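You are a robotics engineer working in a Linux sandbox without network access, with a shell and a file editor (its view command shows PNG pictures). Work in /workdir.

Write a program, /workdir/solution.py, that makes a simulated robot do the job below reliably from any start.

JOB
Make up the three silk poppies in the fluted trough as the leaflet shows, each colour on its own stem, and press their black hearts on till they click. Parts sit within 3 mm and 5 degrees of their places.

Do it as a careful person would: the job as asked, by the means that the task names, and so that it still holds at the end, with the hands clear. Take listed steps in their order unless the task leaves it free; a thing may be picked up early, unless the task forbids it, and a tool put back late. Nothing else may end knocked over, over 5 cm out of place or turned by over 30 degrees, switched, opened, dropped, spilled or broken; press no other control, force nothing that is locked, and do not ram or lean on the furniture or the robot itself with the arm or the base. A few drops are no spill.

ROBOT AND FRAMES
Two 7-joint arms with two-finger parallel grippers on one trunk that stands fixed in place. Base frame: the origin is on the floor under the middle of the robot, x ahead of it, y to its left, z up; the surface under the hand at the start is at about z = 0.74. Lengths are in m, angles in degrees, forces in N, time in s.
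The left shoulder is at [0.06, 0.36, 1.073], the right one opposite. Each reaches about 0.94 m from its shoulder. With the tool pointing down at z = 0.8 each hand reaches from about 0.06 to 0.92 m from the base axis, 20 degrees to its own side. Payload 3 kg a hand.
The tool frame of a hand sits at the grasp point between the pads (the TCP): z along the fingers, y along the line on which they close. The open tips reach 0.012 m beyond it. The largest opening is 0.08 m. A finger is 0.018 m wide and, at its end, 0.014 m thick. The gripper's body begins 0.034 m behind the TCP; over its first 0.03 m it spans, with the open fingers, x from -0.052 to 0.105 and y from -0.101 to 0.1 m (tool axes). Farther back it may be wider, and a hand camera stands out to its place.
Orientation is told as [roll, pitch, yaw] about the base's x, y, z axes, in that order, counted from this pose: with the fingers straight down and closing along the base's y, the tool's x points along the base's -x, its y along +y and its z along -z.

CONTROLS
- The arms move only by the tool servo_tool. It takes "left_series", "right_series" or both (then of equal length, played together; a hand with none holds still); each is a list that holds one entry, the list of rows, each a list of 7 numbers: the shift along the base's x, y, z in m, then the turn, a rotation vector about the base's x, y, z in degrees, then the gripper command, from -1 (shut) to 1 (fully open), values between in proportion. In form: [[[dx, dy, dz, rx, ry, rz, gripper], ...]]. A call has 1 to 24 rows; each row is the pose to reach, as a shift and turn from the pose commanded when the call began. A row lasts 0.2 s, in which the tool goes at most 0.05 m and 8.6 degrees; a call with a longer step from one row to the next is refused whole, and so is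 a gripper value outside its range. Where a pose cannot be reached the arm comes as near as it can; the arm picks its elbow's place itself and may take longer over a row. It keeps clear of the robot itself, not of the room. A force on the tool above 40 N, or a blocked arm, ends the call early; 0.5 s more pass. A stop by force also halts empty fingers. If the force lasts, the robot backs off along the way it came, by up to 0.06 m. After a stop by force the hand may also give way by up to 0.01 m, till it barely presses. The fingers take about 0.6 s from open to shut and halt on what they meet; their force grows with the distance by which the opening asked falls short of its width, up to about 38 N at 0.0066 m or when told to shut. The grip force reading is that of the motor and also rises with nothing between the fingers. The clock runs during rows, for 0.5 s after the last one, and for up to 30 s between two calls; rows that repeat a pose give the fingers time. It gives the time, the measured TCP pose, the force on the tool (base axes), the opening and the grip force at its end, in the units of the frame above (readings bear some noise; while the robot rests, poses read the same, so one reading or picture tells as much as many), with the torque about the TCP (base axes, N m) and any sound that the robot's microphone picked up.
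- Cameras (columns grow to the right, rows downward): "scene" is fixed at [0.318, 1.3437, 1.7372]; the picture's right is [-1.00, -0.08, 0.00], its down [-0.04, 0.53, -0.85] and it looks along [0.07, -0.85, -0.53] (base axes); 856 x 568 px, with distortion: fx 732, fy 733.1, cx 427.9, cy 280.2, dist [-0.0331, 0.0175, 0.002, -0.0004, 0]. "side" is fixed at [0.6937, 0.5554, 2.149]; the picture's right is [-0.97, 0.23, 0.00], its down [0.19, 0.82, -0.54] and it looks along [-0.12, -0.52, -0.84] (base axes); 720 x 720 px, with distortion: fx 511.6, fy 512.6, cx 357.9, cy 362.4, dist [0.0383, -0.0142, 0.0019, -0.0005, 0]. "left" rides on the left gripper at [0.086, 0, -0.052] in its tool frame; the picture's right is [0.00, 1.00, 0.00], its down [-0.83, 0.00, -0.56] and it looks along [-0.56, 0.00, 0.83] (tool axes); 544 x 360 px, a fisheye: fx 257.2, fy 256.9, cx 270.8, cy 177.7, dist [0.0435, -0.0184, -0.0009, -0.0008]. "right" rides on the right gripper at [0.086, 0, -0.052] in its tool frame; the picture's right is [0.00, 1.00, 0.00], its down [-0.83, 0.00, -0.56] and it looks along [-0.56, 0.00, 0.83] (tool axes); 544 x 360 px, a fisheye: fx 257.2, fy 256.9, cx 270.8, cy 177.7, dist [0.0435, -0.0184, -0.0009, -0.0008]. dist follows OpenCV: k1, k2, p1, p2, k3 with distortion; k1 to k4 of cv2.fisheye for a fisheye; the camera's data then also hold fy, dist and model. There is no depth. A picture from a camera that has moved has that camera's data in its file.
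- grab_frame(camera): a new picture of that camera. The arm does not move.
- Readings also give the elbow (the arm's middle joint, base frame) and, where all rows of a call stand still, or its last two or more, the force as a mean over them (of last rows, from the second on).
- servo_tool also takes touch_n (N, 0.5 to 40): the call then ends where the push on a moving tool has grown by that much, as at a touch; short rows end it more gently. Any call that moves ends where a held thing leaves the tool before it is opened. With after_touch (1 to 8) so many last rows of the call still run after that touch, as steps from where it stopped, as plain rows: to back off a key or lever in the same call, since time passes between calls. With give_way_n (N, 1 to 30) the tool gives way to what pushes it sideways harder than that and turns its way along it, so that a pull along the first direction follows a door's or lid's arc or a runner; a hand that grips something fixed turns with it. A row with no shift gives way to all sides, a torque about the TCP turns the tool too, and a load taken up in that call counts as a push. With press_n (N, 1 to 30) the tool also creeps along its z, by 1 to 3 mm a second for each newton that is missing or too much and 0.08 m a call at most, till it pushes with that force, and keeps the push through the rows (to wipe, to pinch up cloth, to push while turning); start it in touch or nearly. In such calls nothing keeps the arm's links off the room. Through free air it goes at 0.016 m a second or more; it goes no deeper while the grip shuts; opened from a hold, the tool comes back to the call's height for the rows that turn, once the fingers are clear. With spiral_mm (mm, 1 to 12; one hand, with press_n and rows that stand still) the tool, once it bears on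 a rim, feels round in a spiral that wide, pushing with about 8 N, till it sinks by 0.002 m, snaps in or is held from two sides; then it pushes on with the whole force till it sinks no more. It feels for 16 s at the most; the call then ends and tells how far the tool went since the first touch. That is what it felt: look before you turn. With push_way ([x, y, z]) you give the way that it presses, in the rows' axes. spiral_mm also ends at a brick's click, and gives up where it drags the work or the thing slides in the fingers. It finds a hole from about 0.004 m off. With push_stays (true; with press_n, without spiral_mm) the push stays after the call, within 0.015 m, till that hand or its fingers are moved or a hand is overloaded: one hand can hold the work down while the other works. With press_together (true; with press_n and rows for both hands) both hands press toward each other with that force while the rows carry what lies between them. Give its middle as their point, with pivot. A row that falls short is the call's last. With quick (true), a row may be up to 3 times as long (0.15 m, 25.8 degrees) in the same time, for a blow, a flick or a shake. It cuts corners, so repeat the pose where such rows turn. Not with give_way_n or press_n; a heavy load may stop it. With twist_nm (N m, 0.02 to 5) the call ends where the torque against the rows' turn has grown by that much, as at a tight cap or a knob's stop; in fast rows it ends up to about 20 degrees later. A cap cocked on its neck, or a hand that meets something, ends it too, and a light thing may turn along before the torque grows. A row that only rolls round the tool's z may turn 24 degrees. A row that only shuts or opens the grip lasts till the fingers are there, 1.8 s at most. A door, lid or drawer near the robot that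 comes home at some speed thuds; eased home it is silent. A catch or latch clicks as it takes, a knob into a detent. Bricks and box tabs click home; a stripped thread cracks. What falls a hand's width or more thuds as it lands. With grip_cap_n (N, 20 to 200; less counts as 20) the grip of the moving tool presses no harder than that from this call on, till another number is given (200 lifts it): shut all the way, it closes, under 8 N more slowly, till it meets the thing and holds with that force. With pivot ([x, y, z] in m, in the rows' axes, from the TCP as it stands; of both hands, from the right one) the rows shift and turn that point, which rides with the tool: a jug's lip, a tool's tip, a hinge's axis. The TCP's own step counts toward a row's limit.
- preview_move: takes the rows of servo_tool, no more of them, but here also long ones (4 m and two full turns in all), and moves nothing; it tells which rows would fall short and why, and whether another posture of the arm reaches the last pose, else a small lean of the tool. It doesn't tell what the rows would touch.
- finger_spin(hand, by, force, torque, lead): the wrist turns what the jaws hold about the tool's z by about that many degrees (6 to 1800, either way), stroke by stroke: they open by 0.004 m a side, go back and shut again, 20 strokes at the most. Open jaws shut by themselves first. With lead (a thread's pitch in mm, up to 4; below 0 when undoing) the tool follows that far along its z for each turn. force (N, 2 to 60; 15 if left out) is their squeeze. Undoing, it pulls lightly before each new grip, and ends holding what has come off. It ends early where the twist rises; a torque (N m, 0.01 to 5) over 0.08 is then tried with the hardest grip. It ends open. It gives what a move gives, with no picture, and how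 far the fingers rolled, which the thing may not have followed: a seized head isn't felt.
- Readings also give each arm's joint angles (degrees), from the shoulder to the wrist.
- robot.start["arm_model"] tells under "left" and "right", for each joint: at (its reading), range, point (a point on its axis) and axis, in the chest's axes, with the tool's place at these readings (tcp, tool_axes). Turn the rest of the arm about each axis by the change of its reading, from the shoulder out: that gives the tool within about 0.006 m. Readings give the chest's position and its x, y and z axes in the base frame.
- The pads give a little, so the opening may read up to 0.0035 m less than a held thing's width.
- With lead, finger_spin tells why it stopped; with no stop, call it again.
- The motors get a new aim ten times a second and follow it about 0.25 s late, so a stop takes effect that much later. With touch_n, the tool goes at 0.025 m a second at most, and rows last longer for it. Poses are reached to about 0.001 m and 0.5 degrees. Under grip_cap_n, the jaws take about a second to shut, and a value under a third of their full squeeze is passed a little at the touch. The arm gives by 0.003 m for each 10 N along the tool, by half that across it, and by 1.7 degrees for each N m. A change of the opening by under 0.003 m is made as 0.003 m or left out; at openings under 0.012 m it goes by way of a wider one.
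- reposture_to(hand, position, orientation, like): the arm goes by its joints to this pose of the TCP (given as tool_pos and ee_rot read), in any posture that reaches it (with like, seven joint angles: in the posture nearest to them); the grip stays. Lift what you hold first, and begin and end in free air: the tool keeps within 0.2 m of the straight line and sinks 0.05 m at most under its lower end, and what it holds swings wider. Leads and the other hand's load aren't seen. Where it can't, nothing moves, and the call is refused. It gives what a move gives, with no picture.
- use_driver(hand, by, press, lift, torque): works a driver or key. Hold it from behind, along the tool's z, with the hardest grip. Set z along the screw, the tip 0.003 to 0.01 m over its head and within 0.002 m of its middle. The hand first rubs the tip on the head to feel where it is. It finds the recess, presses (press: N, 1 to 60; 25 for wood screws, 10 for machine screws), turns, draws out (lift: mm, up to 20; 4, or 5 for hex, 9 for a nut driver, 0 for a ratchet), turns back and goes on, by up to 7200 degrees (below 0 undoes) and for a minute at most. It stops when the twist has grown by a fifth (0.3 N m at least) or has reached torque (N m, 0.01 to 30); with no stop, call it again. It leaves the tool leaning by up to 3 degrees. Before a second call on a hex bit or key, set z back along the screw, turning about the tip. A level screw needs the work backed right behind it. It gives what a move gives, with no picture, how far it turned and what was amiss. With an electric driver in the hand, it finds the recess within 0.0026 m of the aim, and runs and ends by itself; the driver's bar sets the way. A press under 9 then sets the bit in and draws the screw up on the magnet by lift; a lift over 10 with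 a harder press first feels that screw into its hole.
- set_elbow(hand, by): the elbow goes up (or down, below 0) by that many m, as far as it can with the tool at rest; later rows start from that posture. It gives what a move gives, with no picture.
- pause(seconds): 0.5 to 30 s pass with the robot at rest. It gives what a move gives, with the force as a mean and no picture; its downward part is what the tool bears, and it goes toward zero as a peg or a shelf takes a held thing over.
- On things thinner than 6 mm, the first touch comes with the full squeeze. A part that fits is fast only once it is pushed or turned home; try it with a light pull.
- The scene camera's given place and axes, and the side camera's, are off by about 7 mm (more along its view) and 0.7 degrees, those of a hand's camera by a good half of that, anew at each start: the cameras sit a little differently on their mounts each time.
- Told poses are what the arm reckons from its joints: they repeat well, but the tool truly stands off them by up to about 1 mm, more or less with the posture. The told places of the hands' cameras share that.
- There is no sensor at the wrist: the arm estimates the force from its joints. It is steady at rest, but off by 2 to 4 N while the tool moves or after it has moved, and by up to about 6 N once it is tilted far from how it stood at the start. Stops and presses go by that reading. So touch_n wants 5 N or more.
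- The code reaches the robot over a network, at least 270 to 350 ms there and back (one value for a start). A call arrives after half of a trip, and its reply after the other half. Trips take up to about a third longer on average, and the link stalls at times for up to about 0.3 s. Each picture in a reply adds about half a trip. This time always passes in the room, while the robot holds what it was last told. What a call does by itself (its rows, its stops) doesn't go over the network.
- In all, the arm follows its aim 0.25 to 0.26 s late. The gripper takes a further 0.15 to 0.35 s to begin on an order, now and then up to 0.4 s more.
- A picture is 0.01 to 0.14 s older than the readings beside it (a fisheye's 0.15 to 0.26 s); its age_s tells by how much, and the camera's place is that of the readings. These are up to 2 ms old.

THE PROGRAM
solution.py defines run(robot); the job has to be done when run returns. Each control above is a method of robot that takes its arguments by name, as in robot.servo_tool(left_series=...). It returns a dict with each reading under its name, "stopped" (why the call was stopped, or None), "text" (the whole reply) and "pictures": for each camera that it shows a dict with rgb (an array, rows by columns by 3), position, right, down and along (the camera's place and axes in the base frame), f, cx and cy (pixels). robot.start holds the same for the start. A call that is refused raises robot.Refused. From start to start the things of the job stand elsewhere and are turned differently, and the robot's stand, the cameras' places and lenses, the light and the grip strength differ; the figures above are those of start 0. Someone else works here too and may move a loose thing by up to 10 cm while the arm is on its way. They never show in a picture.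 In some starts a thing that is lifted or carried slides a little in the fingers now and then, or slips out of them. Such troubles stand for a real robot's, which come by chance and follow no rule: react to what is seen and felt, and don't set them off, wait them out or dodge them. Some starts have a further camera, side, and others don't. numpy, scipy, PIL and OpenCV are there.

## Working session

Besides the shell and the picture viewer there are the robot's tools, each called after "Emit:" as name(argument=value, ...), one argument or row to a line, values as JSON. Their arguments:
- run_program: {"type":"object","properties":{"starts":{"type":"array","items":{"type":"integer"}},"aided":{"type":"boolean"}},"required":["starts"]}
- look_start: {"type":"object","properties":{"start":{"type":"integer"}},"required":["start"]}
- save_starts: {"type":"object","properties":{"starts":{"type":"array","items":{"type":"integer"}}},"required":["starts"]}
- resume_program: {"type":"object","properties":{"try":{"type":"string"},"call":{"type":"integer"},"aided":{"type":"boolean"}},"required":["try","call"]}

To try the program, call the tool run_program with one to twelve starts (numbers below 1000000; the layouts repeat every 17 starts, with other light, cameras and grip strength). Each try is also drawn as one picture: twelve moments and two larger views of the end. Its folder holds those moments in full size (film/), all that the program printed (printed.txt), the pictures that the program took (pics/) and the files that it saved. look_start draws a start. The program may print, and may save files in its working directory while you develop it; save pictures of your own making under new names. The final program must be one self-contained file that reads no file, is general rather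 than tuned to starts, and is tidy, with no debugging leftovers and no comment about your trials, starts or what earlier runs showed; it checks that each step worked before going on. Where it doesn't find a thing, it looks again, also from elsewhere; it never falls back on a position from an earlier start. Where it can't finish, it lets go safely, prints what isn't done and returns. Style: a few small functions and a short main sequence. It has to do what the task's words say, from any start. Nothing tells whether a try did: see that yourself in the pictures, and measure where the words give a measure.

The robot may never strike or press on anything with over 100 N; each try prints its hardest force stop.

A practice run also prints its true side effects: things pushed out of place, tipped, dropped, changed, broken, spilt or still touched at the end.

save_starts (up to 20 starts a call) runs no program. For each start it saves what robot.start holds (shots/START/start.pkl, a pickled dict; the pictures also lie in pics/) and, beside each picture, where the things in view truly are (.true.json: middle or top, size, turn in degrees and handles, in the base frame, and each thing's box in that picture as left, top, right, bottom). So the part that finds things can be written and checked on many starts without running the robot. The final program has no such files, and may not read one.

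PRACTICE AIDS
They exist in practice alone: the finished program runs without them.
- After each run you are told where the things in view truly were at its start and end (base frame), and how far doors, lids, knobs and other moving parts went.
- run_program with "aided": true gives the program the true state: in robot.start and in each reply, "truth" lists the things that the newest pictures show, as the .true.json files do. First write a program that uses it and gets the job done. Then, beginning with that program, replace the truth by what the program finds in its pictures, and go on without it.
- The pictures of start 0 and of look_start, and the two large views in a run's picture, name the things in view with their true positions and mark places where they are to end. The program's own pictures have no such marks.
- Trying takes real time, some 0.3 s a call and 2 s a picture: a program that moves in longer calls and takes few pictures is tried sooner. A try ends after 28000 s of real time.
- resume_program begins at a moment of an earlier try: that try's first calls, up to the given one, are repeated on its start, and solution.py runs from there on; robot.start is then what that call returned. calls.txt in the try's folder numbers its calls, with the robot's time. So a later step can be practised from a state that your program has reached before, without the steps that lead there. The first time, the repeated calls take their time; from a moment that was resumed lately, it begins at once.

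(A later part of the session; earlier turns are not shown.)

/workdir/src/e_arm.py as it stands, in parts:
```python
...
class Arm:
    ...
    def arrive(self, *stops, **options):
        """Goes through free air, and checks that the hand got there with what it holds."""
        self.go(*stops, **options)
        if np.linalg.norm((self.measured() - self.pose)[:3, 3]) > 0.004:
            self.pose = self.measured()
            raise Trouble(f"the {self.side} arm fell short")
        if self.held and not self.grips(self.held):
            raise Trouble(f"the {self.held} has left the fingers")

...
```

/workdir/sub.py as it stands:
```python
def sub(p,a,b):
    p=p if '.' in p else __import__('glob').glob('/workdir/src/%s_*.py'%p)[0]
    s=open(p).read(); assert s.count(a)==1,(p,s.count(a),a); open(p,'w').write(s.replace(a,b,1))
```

```bash
cd /workdir
for s in 3 1 12 6; do echo == $s; grep -E "PRESS|not clicked|SEAT black" runs/024_start$s/log.txt | cut -c1-90 | head -9; done; sed -n '660,675p' runs/024_start1/calls.txt | tr '\n' ';'
```

```text
== 3
[600 1075s]   SEAT black heart dz 2.4 share 0.83 yaw err 0.0
[608 1088s]   PRESS h40 t0
[740 1302s]   SEAT black heart dz 1.4 share 0.80 yaw err 0.0
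[748 1315s]   PRESS h-32 t5
[773 1364s]   SEAT black heart dz 2.5 share 0.60 yaw err 0.0
[784 1382s] PRINT red poppy, heart: the heart has not clicked
[810 1427s] PRINT red poppy, heart: the heart has not clicked
[832 1465s]   PRESS h-96 t15
== 1
[623 1120s]   SEAT black heart dz 2.2 share 0.97 yaw err 0.0
[632 1135s]   PRESS h64 t5
[661 1187s]   SEAT black heart dz 3.1 share 0.77 yaw err 0.0
[673 1206s] PRINT cream poppy, heart: the heart has not clicked
[699 1247s] PRINT cream poppy, heart: the heart has not clicked
[723 1287s] PRINT cream poppy, heart: the heart has not clicked
[743 1319s]   PRESS h-32 t20
[768 1361s]   SEAT black heart dz 4.2 share 0.94 yaw err 0.0
[779 1379s] PRINT red poppy, heart: the heart has not clicked
== 12
[544 991s]   SEAT black heart dz 3.9 share 0.77 yaw err 0.0
[551 1004s]   PRESS h32 t0
[577 1054s]   SEAT black heart dz 3.4 share 0.97 yaw err 0.0
[589 1072s] PRINT cream poppy, heart: the heart has not clicked
[615 1114s] PRINT cream poppy, heart: the heart has not clicked
[640 1155s] PRINT cream poppy, heart: the heart has not clicked
[665 1195s] PRINT cream poppy, heart: the heart has not clicked
[690 1236s]   PRESS h-32 t10
[715 1279s]   SEAT black heart dz 4.1 share 0.79 yaw err 0.0
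== 6
[583 1111s]   SEAT black heart dz 2.8 share 0.94 yaw err 0.0
[591 1125s]   PRESS h56 t0
660 1187.2 s servo_tool;661 1187.6 s grab_frame;662 1190.1 s servo_tool;663 1192.4 s servo_tool;664 1193.8 s servo_tool;665 1195.3 s servo_tool;666 1196.5 s servo_tool;667 1197.9 s servo_tool;668 1199.1 s servo_tool;669 1200.4 s servo_tool;670 1201.6 s servo_tool;671 1202.8 s servo_tool;672 1204.0 s servo_tool;673 1206.3 s servo_tool;674 1207.8 s servo_tool;675 1209.2 s servo_tool;
```

View /workdir/runs/024_start1/film.png

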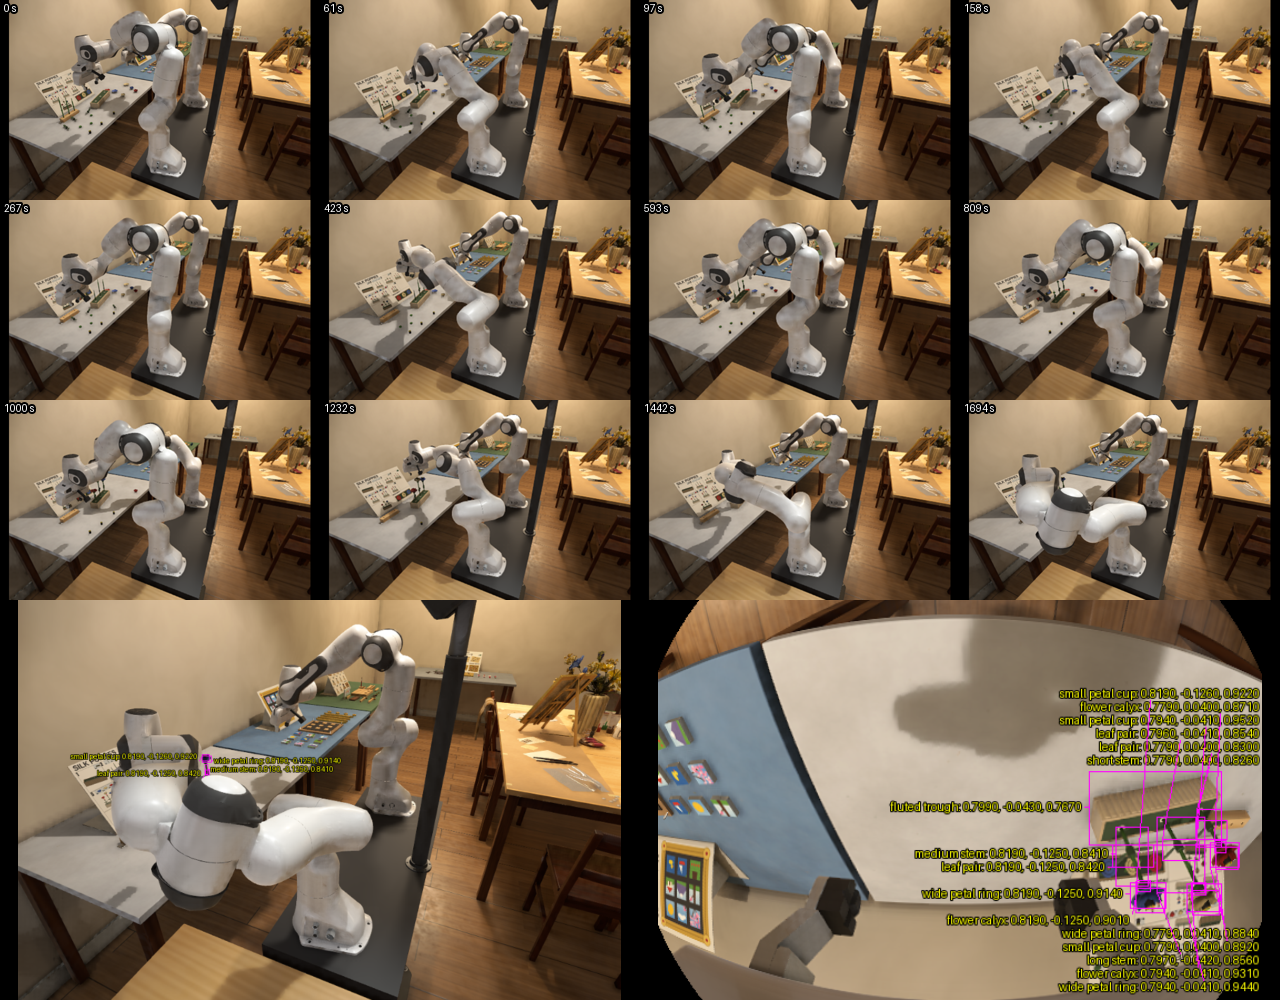

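```bash
cd /workdir && ls && wc -l src/* && cat mk.sh dev.py
```

```text
__pycache__
ba.py
base.py
clean.py
dbg.py
dev.py
ev.py
geo.py
lay.py
lg.sh
lib0.py
load.py
mk.sh
mont.py
mounts.pkl
o1.txt
o2.txt
petal.pkl
petal2.pkl
pics
runs
shapefit.py
shots
shw.py
sil.py
simplan.py
solution.py
src
start0
sub.py
t.py
t1.py
t2.py
t3.py
t_exp.py
v
vf.py
   80 src/a_geometry.py
   97 src/b_shapes.py
  153 src/c_camera.py
   85 src/d_survey.py
  126 src/e_arm.py
  158 src/f_bench.py
  111 src/g_plan.py
  215 src/h_work.py
   68 src/j_job.py
 1093 total
#!/bin/sh
cd /workdir; cat src/[a-y]_*.py > clean.py
if [ "$1" = final ]; then cp clean.py solution.py; else cat clean.py dev.py $1 > solution.py; fi
python3 -m py_compile solution.py && wc -l clean.py


# ======== DEV TAIL (not in the final file)
import pickle, time, traceback, builtins
_LOG = open('log.txt', 'w'); _FITS = []; _S = dict(call=0, robot=None, t=0, pecks=[], bench=None)
def log(*a):
    _LOG.write('[%d %.0fs] ' % (_S['call'], _S['t']) + ' '.join(str(x) for x in a) + '\n'); _LOG.flush()
def print(*a):
    log('PRINT', *a); builtins.print('[%d]' % _S['call'], *[str(x)[:150] for x in a])
def _r(x, k=1): return np.round(np.asarray(x, float), k).tolist()
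def _p(pose): return '%s y%.1f l%.1f' % (_r(pose[:3, 3] * 1000), yaw_of(pose), lean_of(pose))
class _Robot:
    def __init__(s, r): s.r = r; s.start = r.start; s.Refused = r.Refused
    def __getattr__(s, name):
        def f(**k):
            _S['call'] += 1; rep = getattr(s.r, name)(**k); _S['t'] = rep.get('time', _S['t'])
            for p in rep.get('pictures', {}).values(): p['call'] = _S['call']
            heard = [l for l in rep['text'].split('\n') if 'heard' in l]
            if rep.get('stopped') or heard: log('   !', rep.get('stopped'), heard)
            return rep
        return f
_fit = fit
def fit(views, thing, pose, spread, *a):
    out, share = _fit(views, thing, pose, spread, *a)
    caller = traceback.extract_stack(limit=5); names = [c.name for c in caller]
    if 'sightings' not in names:
        vs = []
        for v in views:
            d = {k: x for k, x in v.__dict__.items() if k not in ('rgb', 'tints', 'clear', 'picture')}
            d['picture'] = {k: x for k, x in v.picture.items() if k != 'rgb'}; d['clear'] = cv2.imencode('.png', v.clear)[1]; vs.append(d)
        _FITS.append(dict(call=_S['call'], who=[n for n in names[:-1] if n[0] != '<' and n != 'best_fit'][-1], views=vs, kind=thing.kind, colour=thing.colour, pose=pose, spread=spread, out=out, share=share, args=a))
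    return out, share
def _wrap(name, before=None, after=None):
    f = globals()[name]
    def g(*a, **k):
        st = before(*a, **k) if before else None
        out = f(*a, **k)
        if after: after(st, out, *a, **k)
        return out
    g.__name__ = name; globals()[name] = g
def _lev(arm): return tool_frame((0, 0, 0), 0, tilt_of(arm.pose)) @ arm.grip
def _lp(P): return '%s rot%s' % (_r(P[:3, 3] * 1000), _r(Rotation.from_matrix(P[:3, :3]).as_euler('zyx', degrees=True)[::-1]))
_wrap('survey', None, lambda st, out, b, *a: log('SURVEY trough', _p(b.trough.pose), '|', '; '.join('%s %s' % (t, None if t.pose is None else _p(t.pose)) for t in b.loose)))
_wrap('locate', lambda v, t, *a, **k: t.pose.copy(), lambda st, out, v, t, *a, **k: log('  locate', t, len(v), _p(out), 'd', _r((out - st)[:3, 3] * 1000), 'share %.2f' % max(f['share'] for f in _FITS[-5:] if f['kind'] == t.kind and f['call'] == _S['call'])))
_wrap('feel_grip', lambda arm, *a, **k: _lev(arm), lambda st, out, arm, v, *a, **k: log('  grip', arm.held, len(v), _lp(_lev(arm)), 'd', _r((_lev(arm) - st)[:3, 3] * 1000), 'share %.2f gap %.1f sag %.1f' % (out or 0, 1000 * arm.read('finger_gap'), 1000 * arm.sag)))
_wrap('choose_grip', None, lambda st, out, *a: log('PICK', out[0].thing, out[1].side, _p(out[0].pose), 'h%.0f t%.0f room %.0f' % (heading_of(out[2]), tilt_of(out[2]), out[0].room(out[1], out[2]))))
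_wrap('choose_drop', None, lambda st, out, arm, *a: log(' DROP', _p(out[1]), 'h%.0f t%.0f room %.0f' % (heading_of(T := out[1] @ np.linalg.inv(arm.grip)), tilt_of(T), out[0].room(arm, T))))
def _pk(st, out, arm, tool, *a):
    n = _S.pop('lags', 0); d = a[1][n - 1] if out else None
    log('  PECK', arm.held, d); _S['pecks'].append(arm.held.kind[:2] + ('' if d == (0, 0) else 'X' if d is None else '(%g,%g)' % d))
_wrap('peck', None, _pk)
_lag = Arm.lag
def _l(s): x = _lag(s); _S['lags'] = _S.get('lags', 0) + 1; log('   lag %.1f F' % (x * 1000), s.read('ft_force').tolist()); return x
Arm.lag = _l
_wrap('check_seat', None, lambda st, out, b, arm, f, part: log('  SEAT', part, 'dz %.1f' % (1000 * (_FITS[-1]['out'][2, 3] - f.seat(part.kind))), 'share %.2f' % max(x['share'] for x in _FITS[-5:] if x['call'] == _S['call']), 'yaw err %.1f' % out))
_wrap('turn_home', None, lambda st, out, b, arm, f, part, angle: (log('  TURN', part, _r(angle)), _S['pecks'].append('T%d' % angle)))
_wrap('press_heart', None, lambda st, out, b, arm, *a: (log('  PRESS', 'h%.0f t%.0f' % (heading_of(arm.pose), tilt_of(arm.pose))), _S['pecks'].append('CLICK')))
_wrap('set_down', None, lambda st, out, *a: _S['pecks'].append('_'))
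_run = run
def run(robot):
    t0 = time.time()
    try: _run(_Robot(robot))
    except Exception: builtins.print(traceback.format_exc()[-1500:]); log(traceback.format_exc())
    finally:
        pickle.dump(_FITS, open('fits.pkl', 'wb')); builtins.print('calls', _S['call'], 'sim', _S['t'], 'real %.0f' % (time.time() - t0), ' '.join(_S['pecks']))
```

```bash
cd /workdir && cat src/a_* src/b_* src/c_*
```

```text
"""Makes up three silk poppies in the trough, as the leaflet shows.

Everything is found with the hand cameras, by laying models of the parts over their outlines in the pictures.
A part and the pin that it goes on are each measured from the same two places relative to the hand, so that
the errors of the camera cancel. Poses are 4 x 4 matrices; a thing's z runs up its axis from its foot.
"""
import copy
import itertools

import cv2
import numpy as np
from scipy import ndimage
from scipy.spatial import cKDTree
from scipy.spatial.transform import Rotation

TABLE = 0.74
UP = np.array([0.0, 0.0, 1.0])


class Trouble(Exception):
    """A step did not work out."""


# ---------------------------------------------------------------- geometry

def unit(vectors):
    return vectors / np.maximum(np.linalg.norm(vectors, axis=-1, keepdims=True), 1e-12)


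def wrap(angle, period=360):
    return (angle + period / 2) % period - period / 2


def frame(position=(0, 0, 0), yaw=0, pitch=0):
    pose = np.eye(4)
    pose[:3, :3] = Rotation.from_euler("yz", [pitch, yaw], degrees=True).as_matrix()
    pose[:3, 3] = position
    return pose


def tool_frame(position, heading, tilt):
    """The hand faces `heading` and leans back by `tilt`, which lowers its camera."""
    return frame(position, heading, 180 - tilt)


def heading_of(tool):
    return np.degrees(np.arctan2(-tool[0, 1], tool[1, 1]))


def tilt_of(tool):
    return np.degrees(np.arctan2(-tool[2, 0], -tool[2, 2]))


def yaw_of(pose):
    return np.degrees(np.arctan2(pose[1, 0] - pose[0, 1], pose[0, 0] + pose[1, 1]))


def lean_of(pose):
    return np.degrees(np.arccos(np.clip(pose[2, 2], -1, 1)))


def place(pose, points):
    return np.asarray(points) @ pose[:3, :3].T + pose[:3, 3]


def shifted(pose, shift):
    moved = pose.copy()
    moved[:3, 3] += shift
    return moved


def turned(pose, rotation, about):
    """The pose turned by a rotation vector (degrees) about a point."""
    turn = np.eye(4)
    turn[:3, :3] = Rotation.from_rotvec(rotation, degrees=True).as_matrix()
    return shifted(turn @ shifted(pose, -about), about)


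def turn_between(start, end):
    return Rotation.from_matrix(end[:3, :3] @ start[:3, :3].T).as_rotvec(degrees=True)


# ---------------------------------------------------------------- the parts (sizes in mm)

RIM = np.array([102, 107, 105, 99, 92, 89, 81, 86, 91, 93, 99, 105, 106, 102, 99, 99, 100, 95, 78, 78,
                89, 100, 105, 104, 100, 100, 105, 105, 98, 86, 76, 83, 97, 100, 99, 99, 104, 107, 106, 101,
                92, 85, 77, 85, 91, 96, 99, 105, 106, 103, 99, 99, 99, 94, 79, 84, 95, 100, 98, 98, 102]) / 100


def sweep(radii, heights):
    angles = np.linspace(0, 2 * np.pi, radii.shape[1])
    return np.stack([radii * np.cos(angles), radii * np.sin(angles), heights], -1)


def lathe(*profile, sides=24):
    return sweep(*np.array(profile, float).T[..., None].repeat(sides + 1, -1))


def petals(radii, heights):
    """Five petals: a bowl through four points of its profile, cut off along the wavy rim."""
    out = np.linspace(0, 1, 7)[:, None] * RIM
    return sweep(*(np.polyval(np.polyfit(np.linspace(0, 1, 4), values, 3), out) for values in (radii, heights)))


def blade(side):
    out, across = np.meshgrid((1 - np.cos(np.linspace(0, np.pi, 15))) / 2, [-1, 0, 1])
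    return np.stack([side * (6 + 29.7 * out), 15.6 * across * np.sqrt(out - out ** 2), 5.1 + 10.6 * out + 1 - 2 * across ** 2], -1)


def rod(length, collar):
    steps = [(3.36, 0, collar - 8), (6.15, collar, collar), (3.36, collar + 2, length - 27), (1.9, length - 27, length - 3)]
    profile = [(radius, z) for radius, low, high in steps for z in np.linspace(low, high, 1 + int(high - low) // 6)]
    return lathe((0, 0), *profile, (1.45, length), (0, length), sides=12)


def tip(length):
    """The last of a stem, counted from its top."""
    return lathe((0, -length), *((1.9, z) for z in np.linspace(-length, -3, 5)), (1.45, 0), (0, 0), sides=12)


def slab(low, high, step=6):
    """A box, as a stack of rings round its z."""
    xs, ys, zs = (np.linspace(a, b, 2 + int(b - a) // step) for a, b in zip(low, high))
    ring = [(x, ys[0]) for x in xs] + [(xs[-1], y) for y in ys] + [(x, ys[-1]) for x in xs[::-1]] + [(xs[0], y) for y in ys[::-1]]
    lid = np.array([(x, ys.mean()) for x, _ in ring])
    return np.array([np.insert(np.array(rim), 2, z, 1) for rim, z in [(lid, zs[0]), *((ring, z) for z in zs), (lid, zs[-1])]])


class Shape:
    """A mesh. `hold` is the height at which it is gripped, `width` its width there, and `spin` the turn that
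    makes it look the same again (0 if it is round)."""

    def __init__(self, *grids, hold=0, width=0, spin=0):
        self.hold, self.width, self.spin = hold / 1000, width / 1000, spin
        self.points = np.concatenate([grid.reshape(-1, 3) for grid in grids]) / 1000
        self.height = self.points[:, 2].max()
        self.sparse = self.points[np.unique(np.rint(self.points / 0.005), axis=0, return_index=True)[1]]
        quads, first = [], 0
        for grid in grids:
            index = first + np.arange(grid.size // 3).reshape(grid.shape[:2])
            quads.append(np.stack([index[:-1, :-1], index[:-1, 1:], index[1:, 1:], index[1:, :-1]], -1).reshape(-1, 4))
            first += index.size
        self.quads = np.concatenate(quads)


SHAPES = {
    "short stem": Shape(rod(136, 63.5), hold=98, width=6),
    "medium stem": Shape(rod(166, 74.5), hold=128, width=6),
    "long stem": Shape(rod(196, 86), hold=158, width=6),
    "leaves": Shape(lathe((0, 0), (7.3, 0), (7.3, 14), (0, 14)), blade(1), blade(-1), hold=13, width=14, spin=180),
    "calyx": Shape(lathe((0, 0), (7.2, 0), (9.25, 3), (9.5, 9), (0, 9)), hold=6, width=17),
    "ring": Shape(lathe((0, 0), (7.8, 0), (7.8, 5), (0, 5)), petals((7.07, 17.59, 24.26, 28.78), (1.38, 7.52, 10.55, 14.72)),
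                  hold=10, width=55.5, spin=72),
    "cup": Shape(lathe((0, 0), (7.8, 0), (7.8, 4), (0, 4)), petals((6.11, 15.44, 18.55, 19.86), (2.2, 10.2, 16.1, 22.1)),
                 hold=16.5, width=36, spin=72),
    "heart": Shape(lathe((0, 0), (7.1, 0), (7.1, 17.5), (7.8, 19), (7.3, 20.5), (4, 22.3), (0, 23)), hold=20, width=14),
    "tip for leaves": Shape(tip(27), lathe((0, -55), *((3.36, z) for z in np.linspace(-55, -27, 6)), (0, -27))),
    "tip for ring": Shape(tip(18), lathe((0, -27), (7.2, -27), (9.25, -24), (9.5, -18), (0, -18))),
    "tip for cup": Shape(tip(13)),
    "tip for heart": Shape(tip(9)),
    "foot": Shape(lathe((0, 0), *((3.36, z) for z in range(0, 25, 4)), (0, 24))),
    "crown": Shape(lathe((0, 18), (7.5, 18), (7.8, 19), (7.3, 20.5), (4, 22.3), (0, 23))),
    "foam": Shape(slab((-118, -28, 53.5), (118, 28, 53.5)), hold=52, spin=180),
    "eyelet": Shape(lathe((0, 0), (7.4, 0))),
    "trough": Shape(slab((-124, -34, 0), (124, 34, 54))),
    "rack": Shape(slab((-78, -18, 0), (78, 18, 30))),
    "pads": Shape(slab((-9, 40, -4.85), (7.8, 49.6, 10.5)), slab((-9, -49.6, -4.85), (7.8, -40, 10.5))),
}
SHAPES["tip for calyx"] = SHAPES["tip for leaves"]


class Thing:
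    def __init__(self, kind, colour, pose=None):
        self.kind, self.colour, self.pose, self.shape = kind, colour, pose, SHAPES[kind]

    def __str__(self):
        return f"{self.colour} {self.kind}"


# ---------------------------------------------------------------- pictures

SWELL = 0.4
CAMERA_AT = np.array([0.0863, 0.0, -0.052])
CAMERA_AXES = np.array([[0, 1, 0], [-0.827, 0, -0.5622], [-0.5622, 0, 0.827]])


def ramp(values, low, high):
    return np.clip((values - low) / (high - low), 0, 1)


class View:
    """A hand camera's picture. `mount` is the camera's offset from its told place, `white` the table's colour."""

    def __init__(self, picture, gap, mount, white):
        self.picture, self.gap, self.white = picture, gap, white
        self.rgb = picture["rgb"].astype(np.float32)
        told = np.array([picture["right"], picture["down"], picture["along"]], float)
        self.tool = np.eye(4)
        self.tool[:3, :3] = Rotation.from_matrix(told.T @ CAMERA_AXES).as_matrix()
        self.tool[:3, 3] = picture["position"] - self.tool[:3, :3] @ CAMERA_AT
        self.camera = np.eye(4)
        self.camera[:3, :3] = CAMERA_AXES.T
        self.camera[:3, 3] = CAMERA_AT
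        self.camera = self.tool @ mount @ self.camera
        self.tints = {}
        rows, columns = np.indices(self.rgb.shape[:2])
        self.clear = (np.hypot(columns - picture["cx"], rows - picture["cy"]) < 272).astype(np.uint8)
        self.clear[:3] = self.clear[-3:] = self.clear[:, :3] = self.clear[:, -3:] = 0

    def seen_from(self, pose):
        """The same view, with coordinates counted in the frame `pose`."""
        view = copy.copy(self)
        view.camera = np.linalg.inv(pose) @ self.camera
        return view

    def without(self, *clouds):
        """The same view, blind where the convex hulls of these points cover it."""
        view = copy.copy(self)
        view.clear = self.clear.copy()
        for points in clouds:
            cv2.fillConvexPoly(view.clear, cv2.convexHull(np.rint(self.project(points)).astype(np.int32)), 0)
        return view

    def project(self, points):
        lens, local = self.picture, (points - self.camera[:3, 3]) @ self.camera[:3, :3]
        radius = np.hypot(local[..., 0], local[..., 1]) + 1e-12
        angle = np.arctan2(radius, local[..., 2])
        bent = angle * np.polyval([*lens["dist"][::-1], 1], np.minimum(angle, 1.25) ** 2)
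        return local[..., :2] * (bent / radius)[..., None] * [lens["f"], lens["fy"]] + [lens["cx"], lens["cy"]]

    def sample(self, image, pixels, method=cv2.INTER_LINEAR):
        grid = pixels.reshape(-1, pixels.shape[-2], 2).astype(np.float32)
        return cv2.remap(image, grid, None, method).reshape(pixels.shape[:-1] + image.shape[2:])

    def sees(self, pixels):
        return self.sample(self.clear, pixels, cv2.INTER_NEAREST)

    def tint(self, colour):
        """How much each pixel looks like this colour (0 to 1), whatever the shade that it lies in."""
        if not self.tints:
            shade = np.log((cv2.GaussianBlur(self.rgb, (0, 0), 0.9) + 4) / (self.white + 4)).astype(np.float32)
            red, blue, light = shade[..., 0] - shade[..., 1], shade[..., 2] - shade[..., 1], shade.mean(-1)
            green = ramp(-red - 0.35 * blue, 0.03, 0.15) * ramp(blue, 0.15, 0.05)
            self.tints.update(
                red=ramp(red, 0.25, 0.5), blue=ramp(blue - red, 0.08, 0.3), green=green,
                cream=ramp(red - blue, 0.17, 0.33) * ramp(red, 0.42, 0.3) * ramp(red, -0.06, 0.02),
                yellow=ramp(-blue, 0.35, 0.65), white=ramp(light, -1.15, -0.8) * (1 - green), dark=ramp(light, -0.3, -1.8),
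                black=np.maximum(ramp(light, -0.8, -1.4), ramp(-blue, 0.25, 0.5)))
        return self.tints[colour]


def outline(view, shape, pose, fine=4):
    """The model's outline in the picture: its pixels, their outward normals and the model's points there."""
    pixels = view.project(place(pose, shape.points))
    corner = np.floor(pixels.min(0)) - 2
    canvas = np.zeros(((pixels.max(0) - corner + 3) * fine).astype(int)[::-1], np.uint8)
    for quad in np.rint((pixels - corner) * fine * 16).astype(np.int32)[shape.quads]:
        cv2.fillConvexPoly(canvas, quad, 1, cv2.LINE_8, 4)
    loops = [loop[:, 0] / fine + corner for loop in cv2.findContours(canvas, cv2.RETR_EXTERNAL, cv2.CHAIN_APPROX_NONE)[0]]
    along = np.concatenate([unit(ndimage.gaussian_filter1d(loop, fine, 0, 1, mode="wrap"))[::6] for loop in loops])
    contour = np.concatenate([ndimage.gaussian_filter1d(loop, fine / 2, 0, mode="wrap")[::6] for loop in loops])
    return contour, along[:, ::-1] * [-1, 1], shape.points[cKDTree(pixels).query(contour)[1]]


def edges(view, colour, pixels, normals, reach):
    """How far along each normal the thing's colour ends in the picture, and how sure that is."""
    steps = np.arange(-reach - 2, reach + 2.1, 0.25)
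    lines = np.array([pixels[:, None] + steps[:, None] * normals[:, None] + side * normals[:, None, ::-1] * [-1, 1]
                      for side in (-1, 0, 1)])
    profile = view.sample(view.rgb, lines, cv2.INTER_CUBIC).mean(0)
    slope = 4 * np.linalg.norm(ndimage.gaussian_filter1d(profile, 2.5, 1, 1, mode="nearest"), axis=2)
    tint = view.sample(view.tint(colour), lines).mean(0)
    ends = np.maximum(tint[:, :-16] - tint[:, 16:], 0) * view.sees(lines).min(0)[:, 8:-8]
    before, here, after = slope[:, 7:-9], slope[:, 8:-8], slope[:, 9:-7]
    sure = (here >= before) * (here >= after) * ramp(here, 1, 7) * ramp(ends, 0, 0.5)
    best = np.arange(len(pixels)), np.argmax(sure * np.sqrt(here) * np.exp(-0.5 * (steps[8:-8] / reach) ** 2), 1)
    bend = np.minimum(before[best] - 2 * here[best] + after[best], -1e-6)
    return steps[8:-8][best[1]] + 0.125 * (before[best] - after[best]) / bend * (sure[best] > 0), sure[best]


def fit(views, thing, pose, spread, reaches=(6, 3, 2, 1.5)):
    """Moves the thing's model from `pose` onto its edges; returns the pose and the share of the outline that fits.

    `spread` tells how far it may be off: along x, y, z (mm) and about them (degrees). A seventh unknown takes up
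    how much blur makes the thing look thicker or thinner."""
    scale = np.array(spread) * [1e-3, 1e-3, 1e-3, 1, 1, 1]
    middle = place(pose, UP * thing.shape.hold)

    def moved(change):
        return shifted(turned(pose, (change * scale)[3:], middle), (change * scale)[:3])

    change = np.zeros(6)
    for reach in reaches:
        now, nudged, rows = moved(change), [moved(change + nudge) for nudge in 1e-3 * np.eye(6)], []
        for view in views:
            pixels, normals, points = outline(view, thing.shape, now)
            motion = np.array([view.project(place(other, points)) for other in nudged]) - view.project(place(now, points))
            rows.append(np.c_[1e3 * (motion * normals).sum(2).T, np.full(len(pixels), SWELL),
                              *edges(view, thing.colour, pixels, normals, reach), view.sees(pixels)])
        rows = np.concatenate(rows)
        slopes, offsets, sure, seen = rows[:, :7], *rows[:, 7:].T
        weights = sure
        for _ in range(8):
            step = np.linalg.solve(slopes.T @ (slopes * weights[:, None]) + np.eye(7), slopes.T @ (weights * offsets) - [*change, 0])
            misses = offsets - slopes @ step
            weights = sure / (1 + (misses / (0.3 * reach)) ** 2)
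        change += step[:6]
    return moved(change), np.sum((np.abs(misses) < 0.8) & (sure > 0.2)) / max(seen.sum(), 20)


def grid(radius, step, depth=0):
    across, down = (np.arange(-(size // step), size // step + 1) * step / 1000 for size in (radius, depth))
    return np.stack(np.meshgrid(across, across, down), -1).reshape(-1, 3)


def search(views, thing, poses, shifts):
    """Of these poses and shifts, the one at which the thing's colour best ends at its outline, and how well."""
    found = []
    for pose in poses:
        total, seen = np.zeros((2, len(shifts)))
        for view in views:
            pixels, normals, points = outline(view, thing.shape, pose, fine=2)
            points = place(pose, points)
            pixels = pixels + view.project(points + shifts[:, None]) - view.project(points)
            inner, outer, tint = pixels - 1.3 * normals, pixels + 2.5 * normals, view.tint(thing.colour)
            visible = view.sees(inner) * view.sees(outer)
            total += ((view.sample(tint, inner) - view.sample(tint, outer)) * visible).sum(1)
            seen += np.maximum(visible.sum(1), len(points) / 3)
        found.append((shifted(pose, shifts[np.argmax(total / seen)]), np.max(total / seen)))
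    return max(found, key=lambda pair: pair[1])
```

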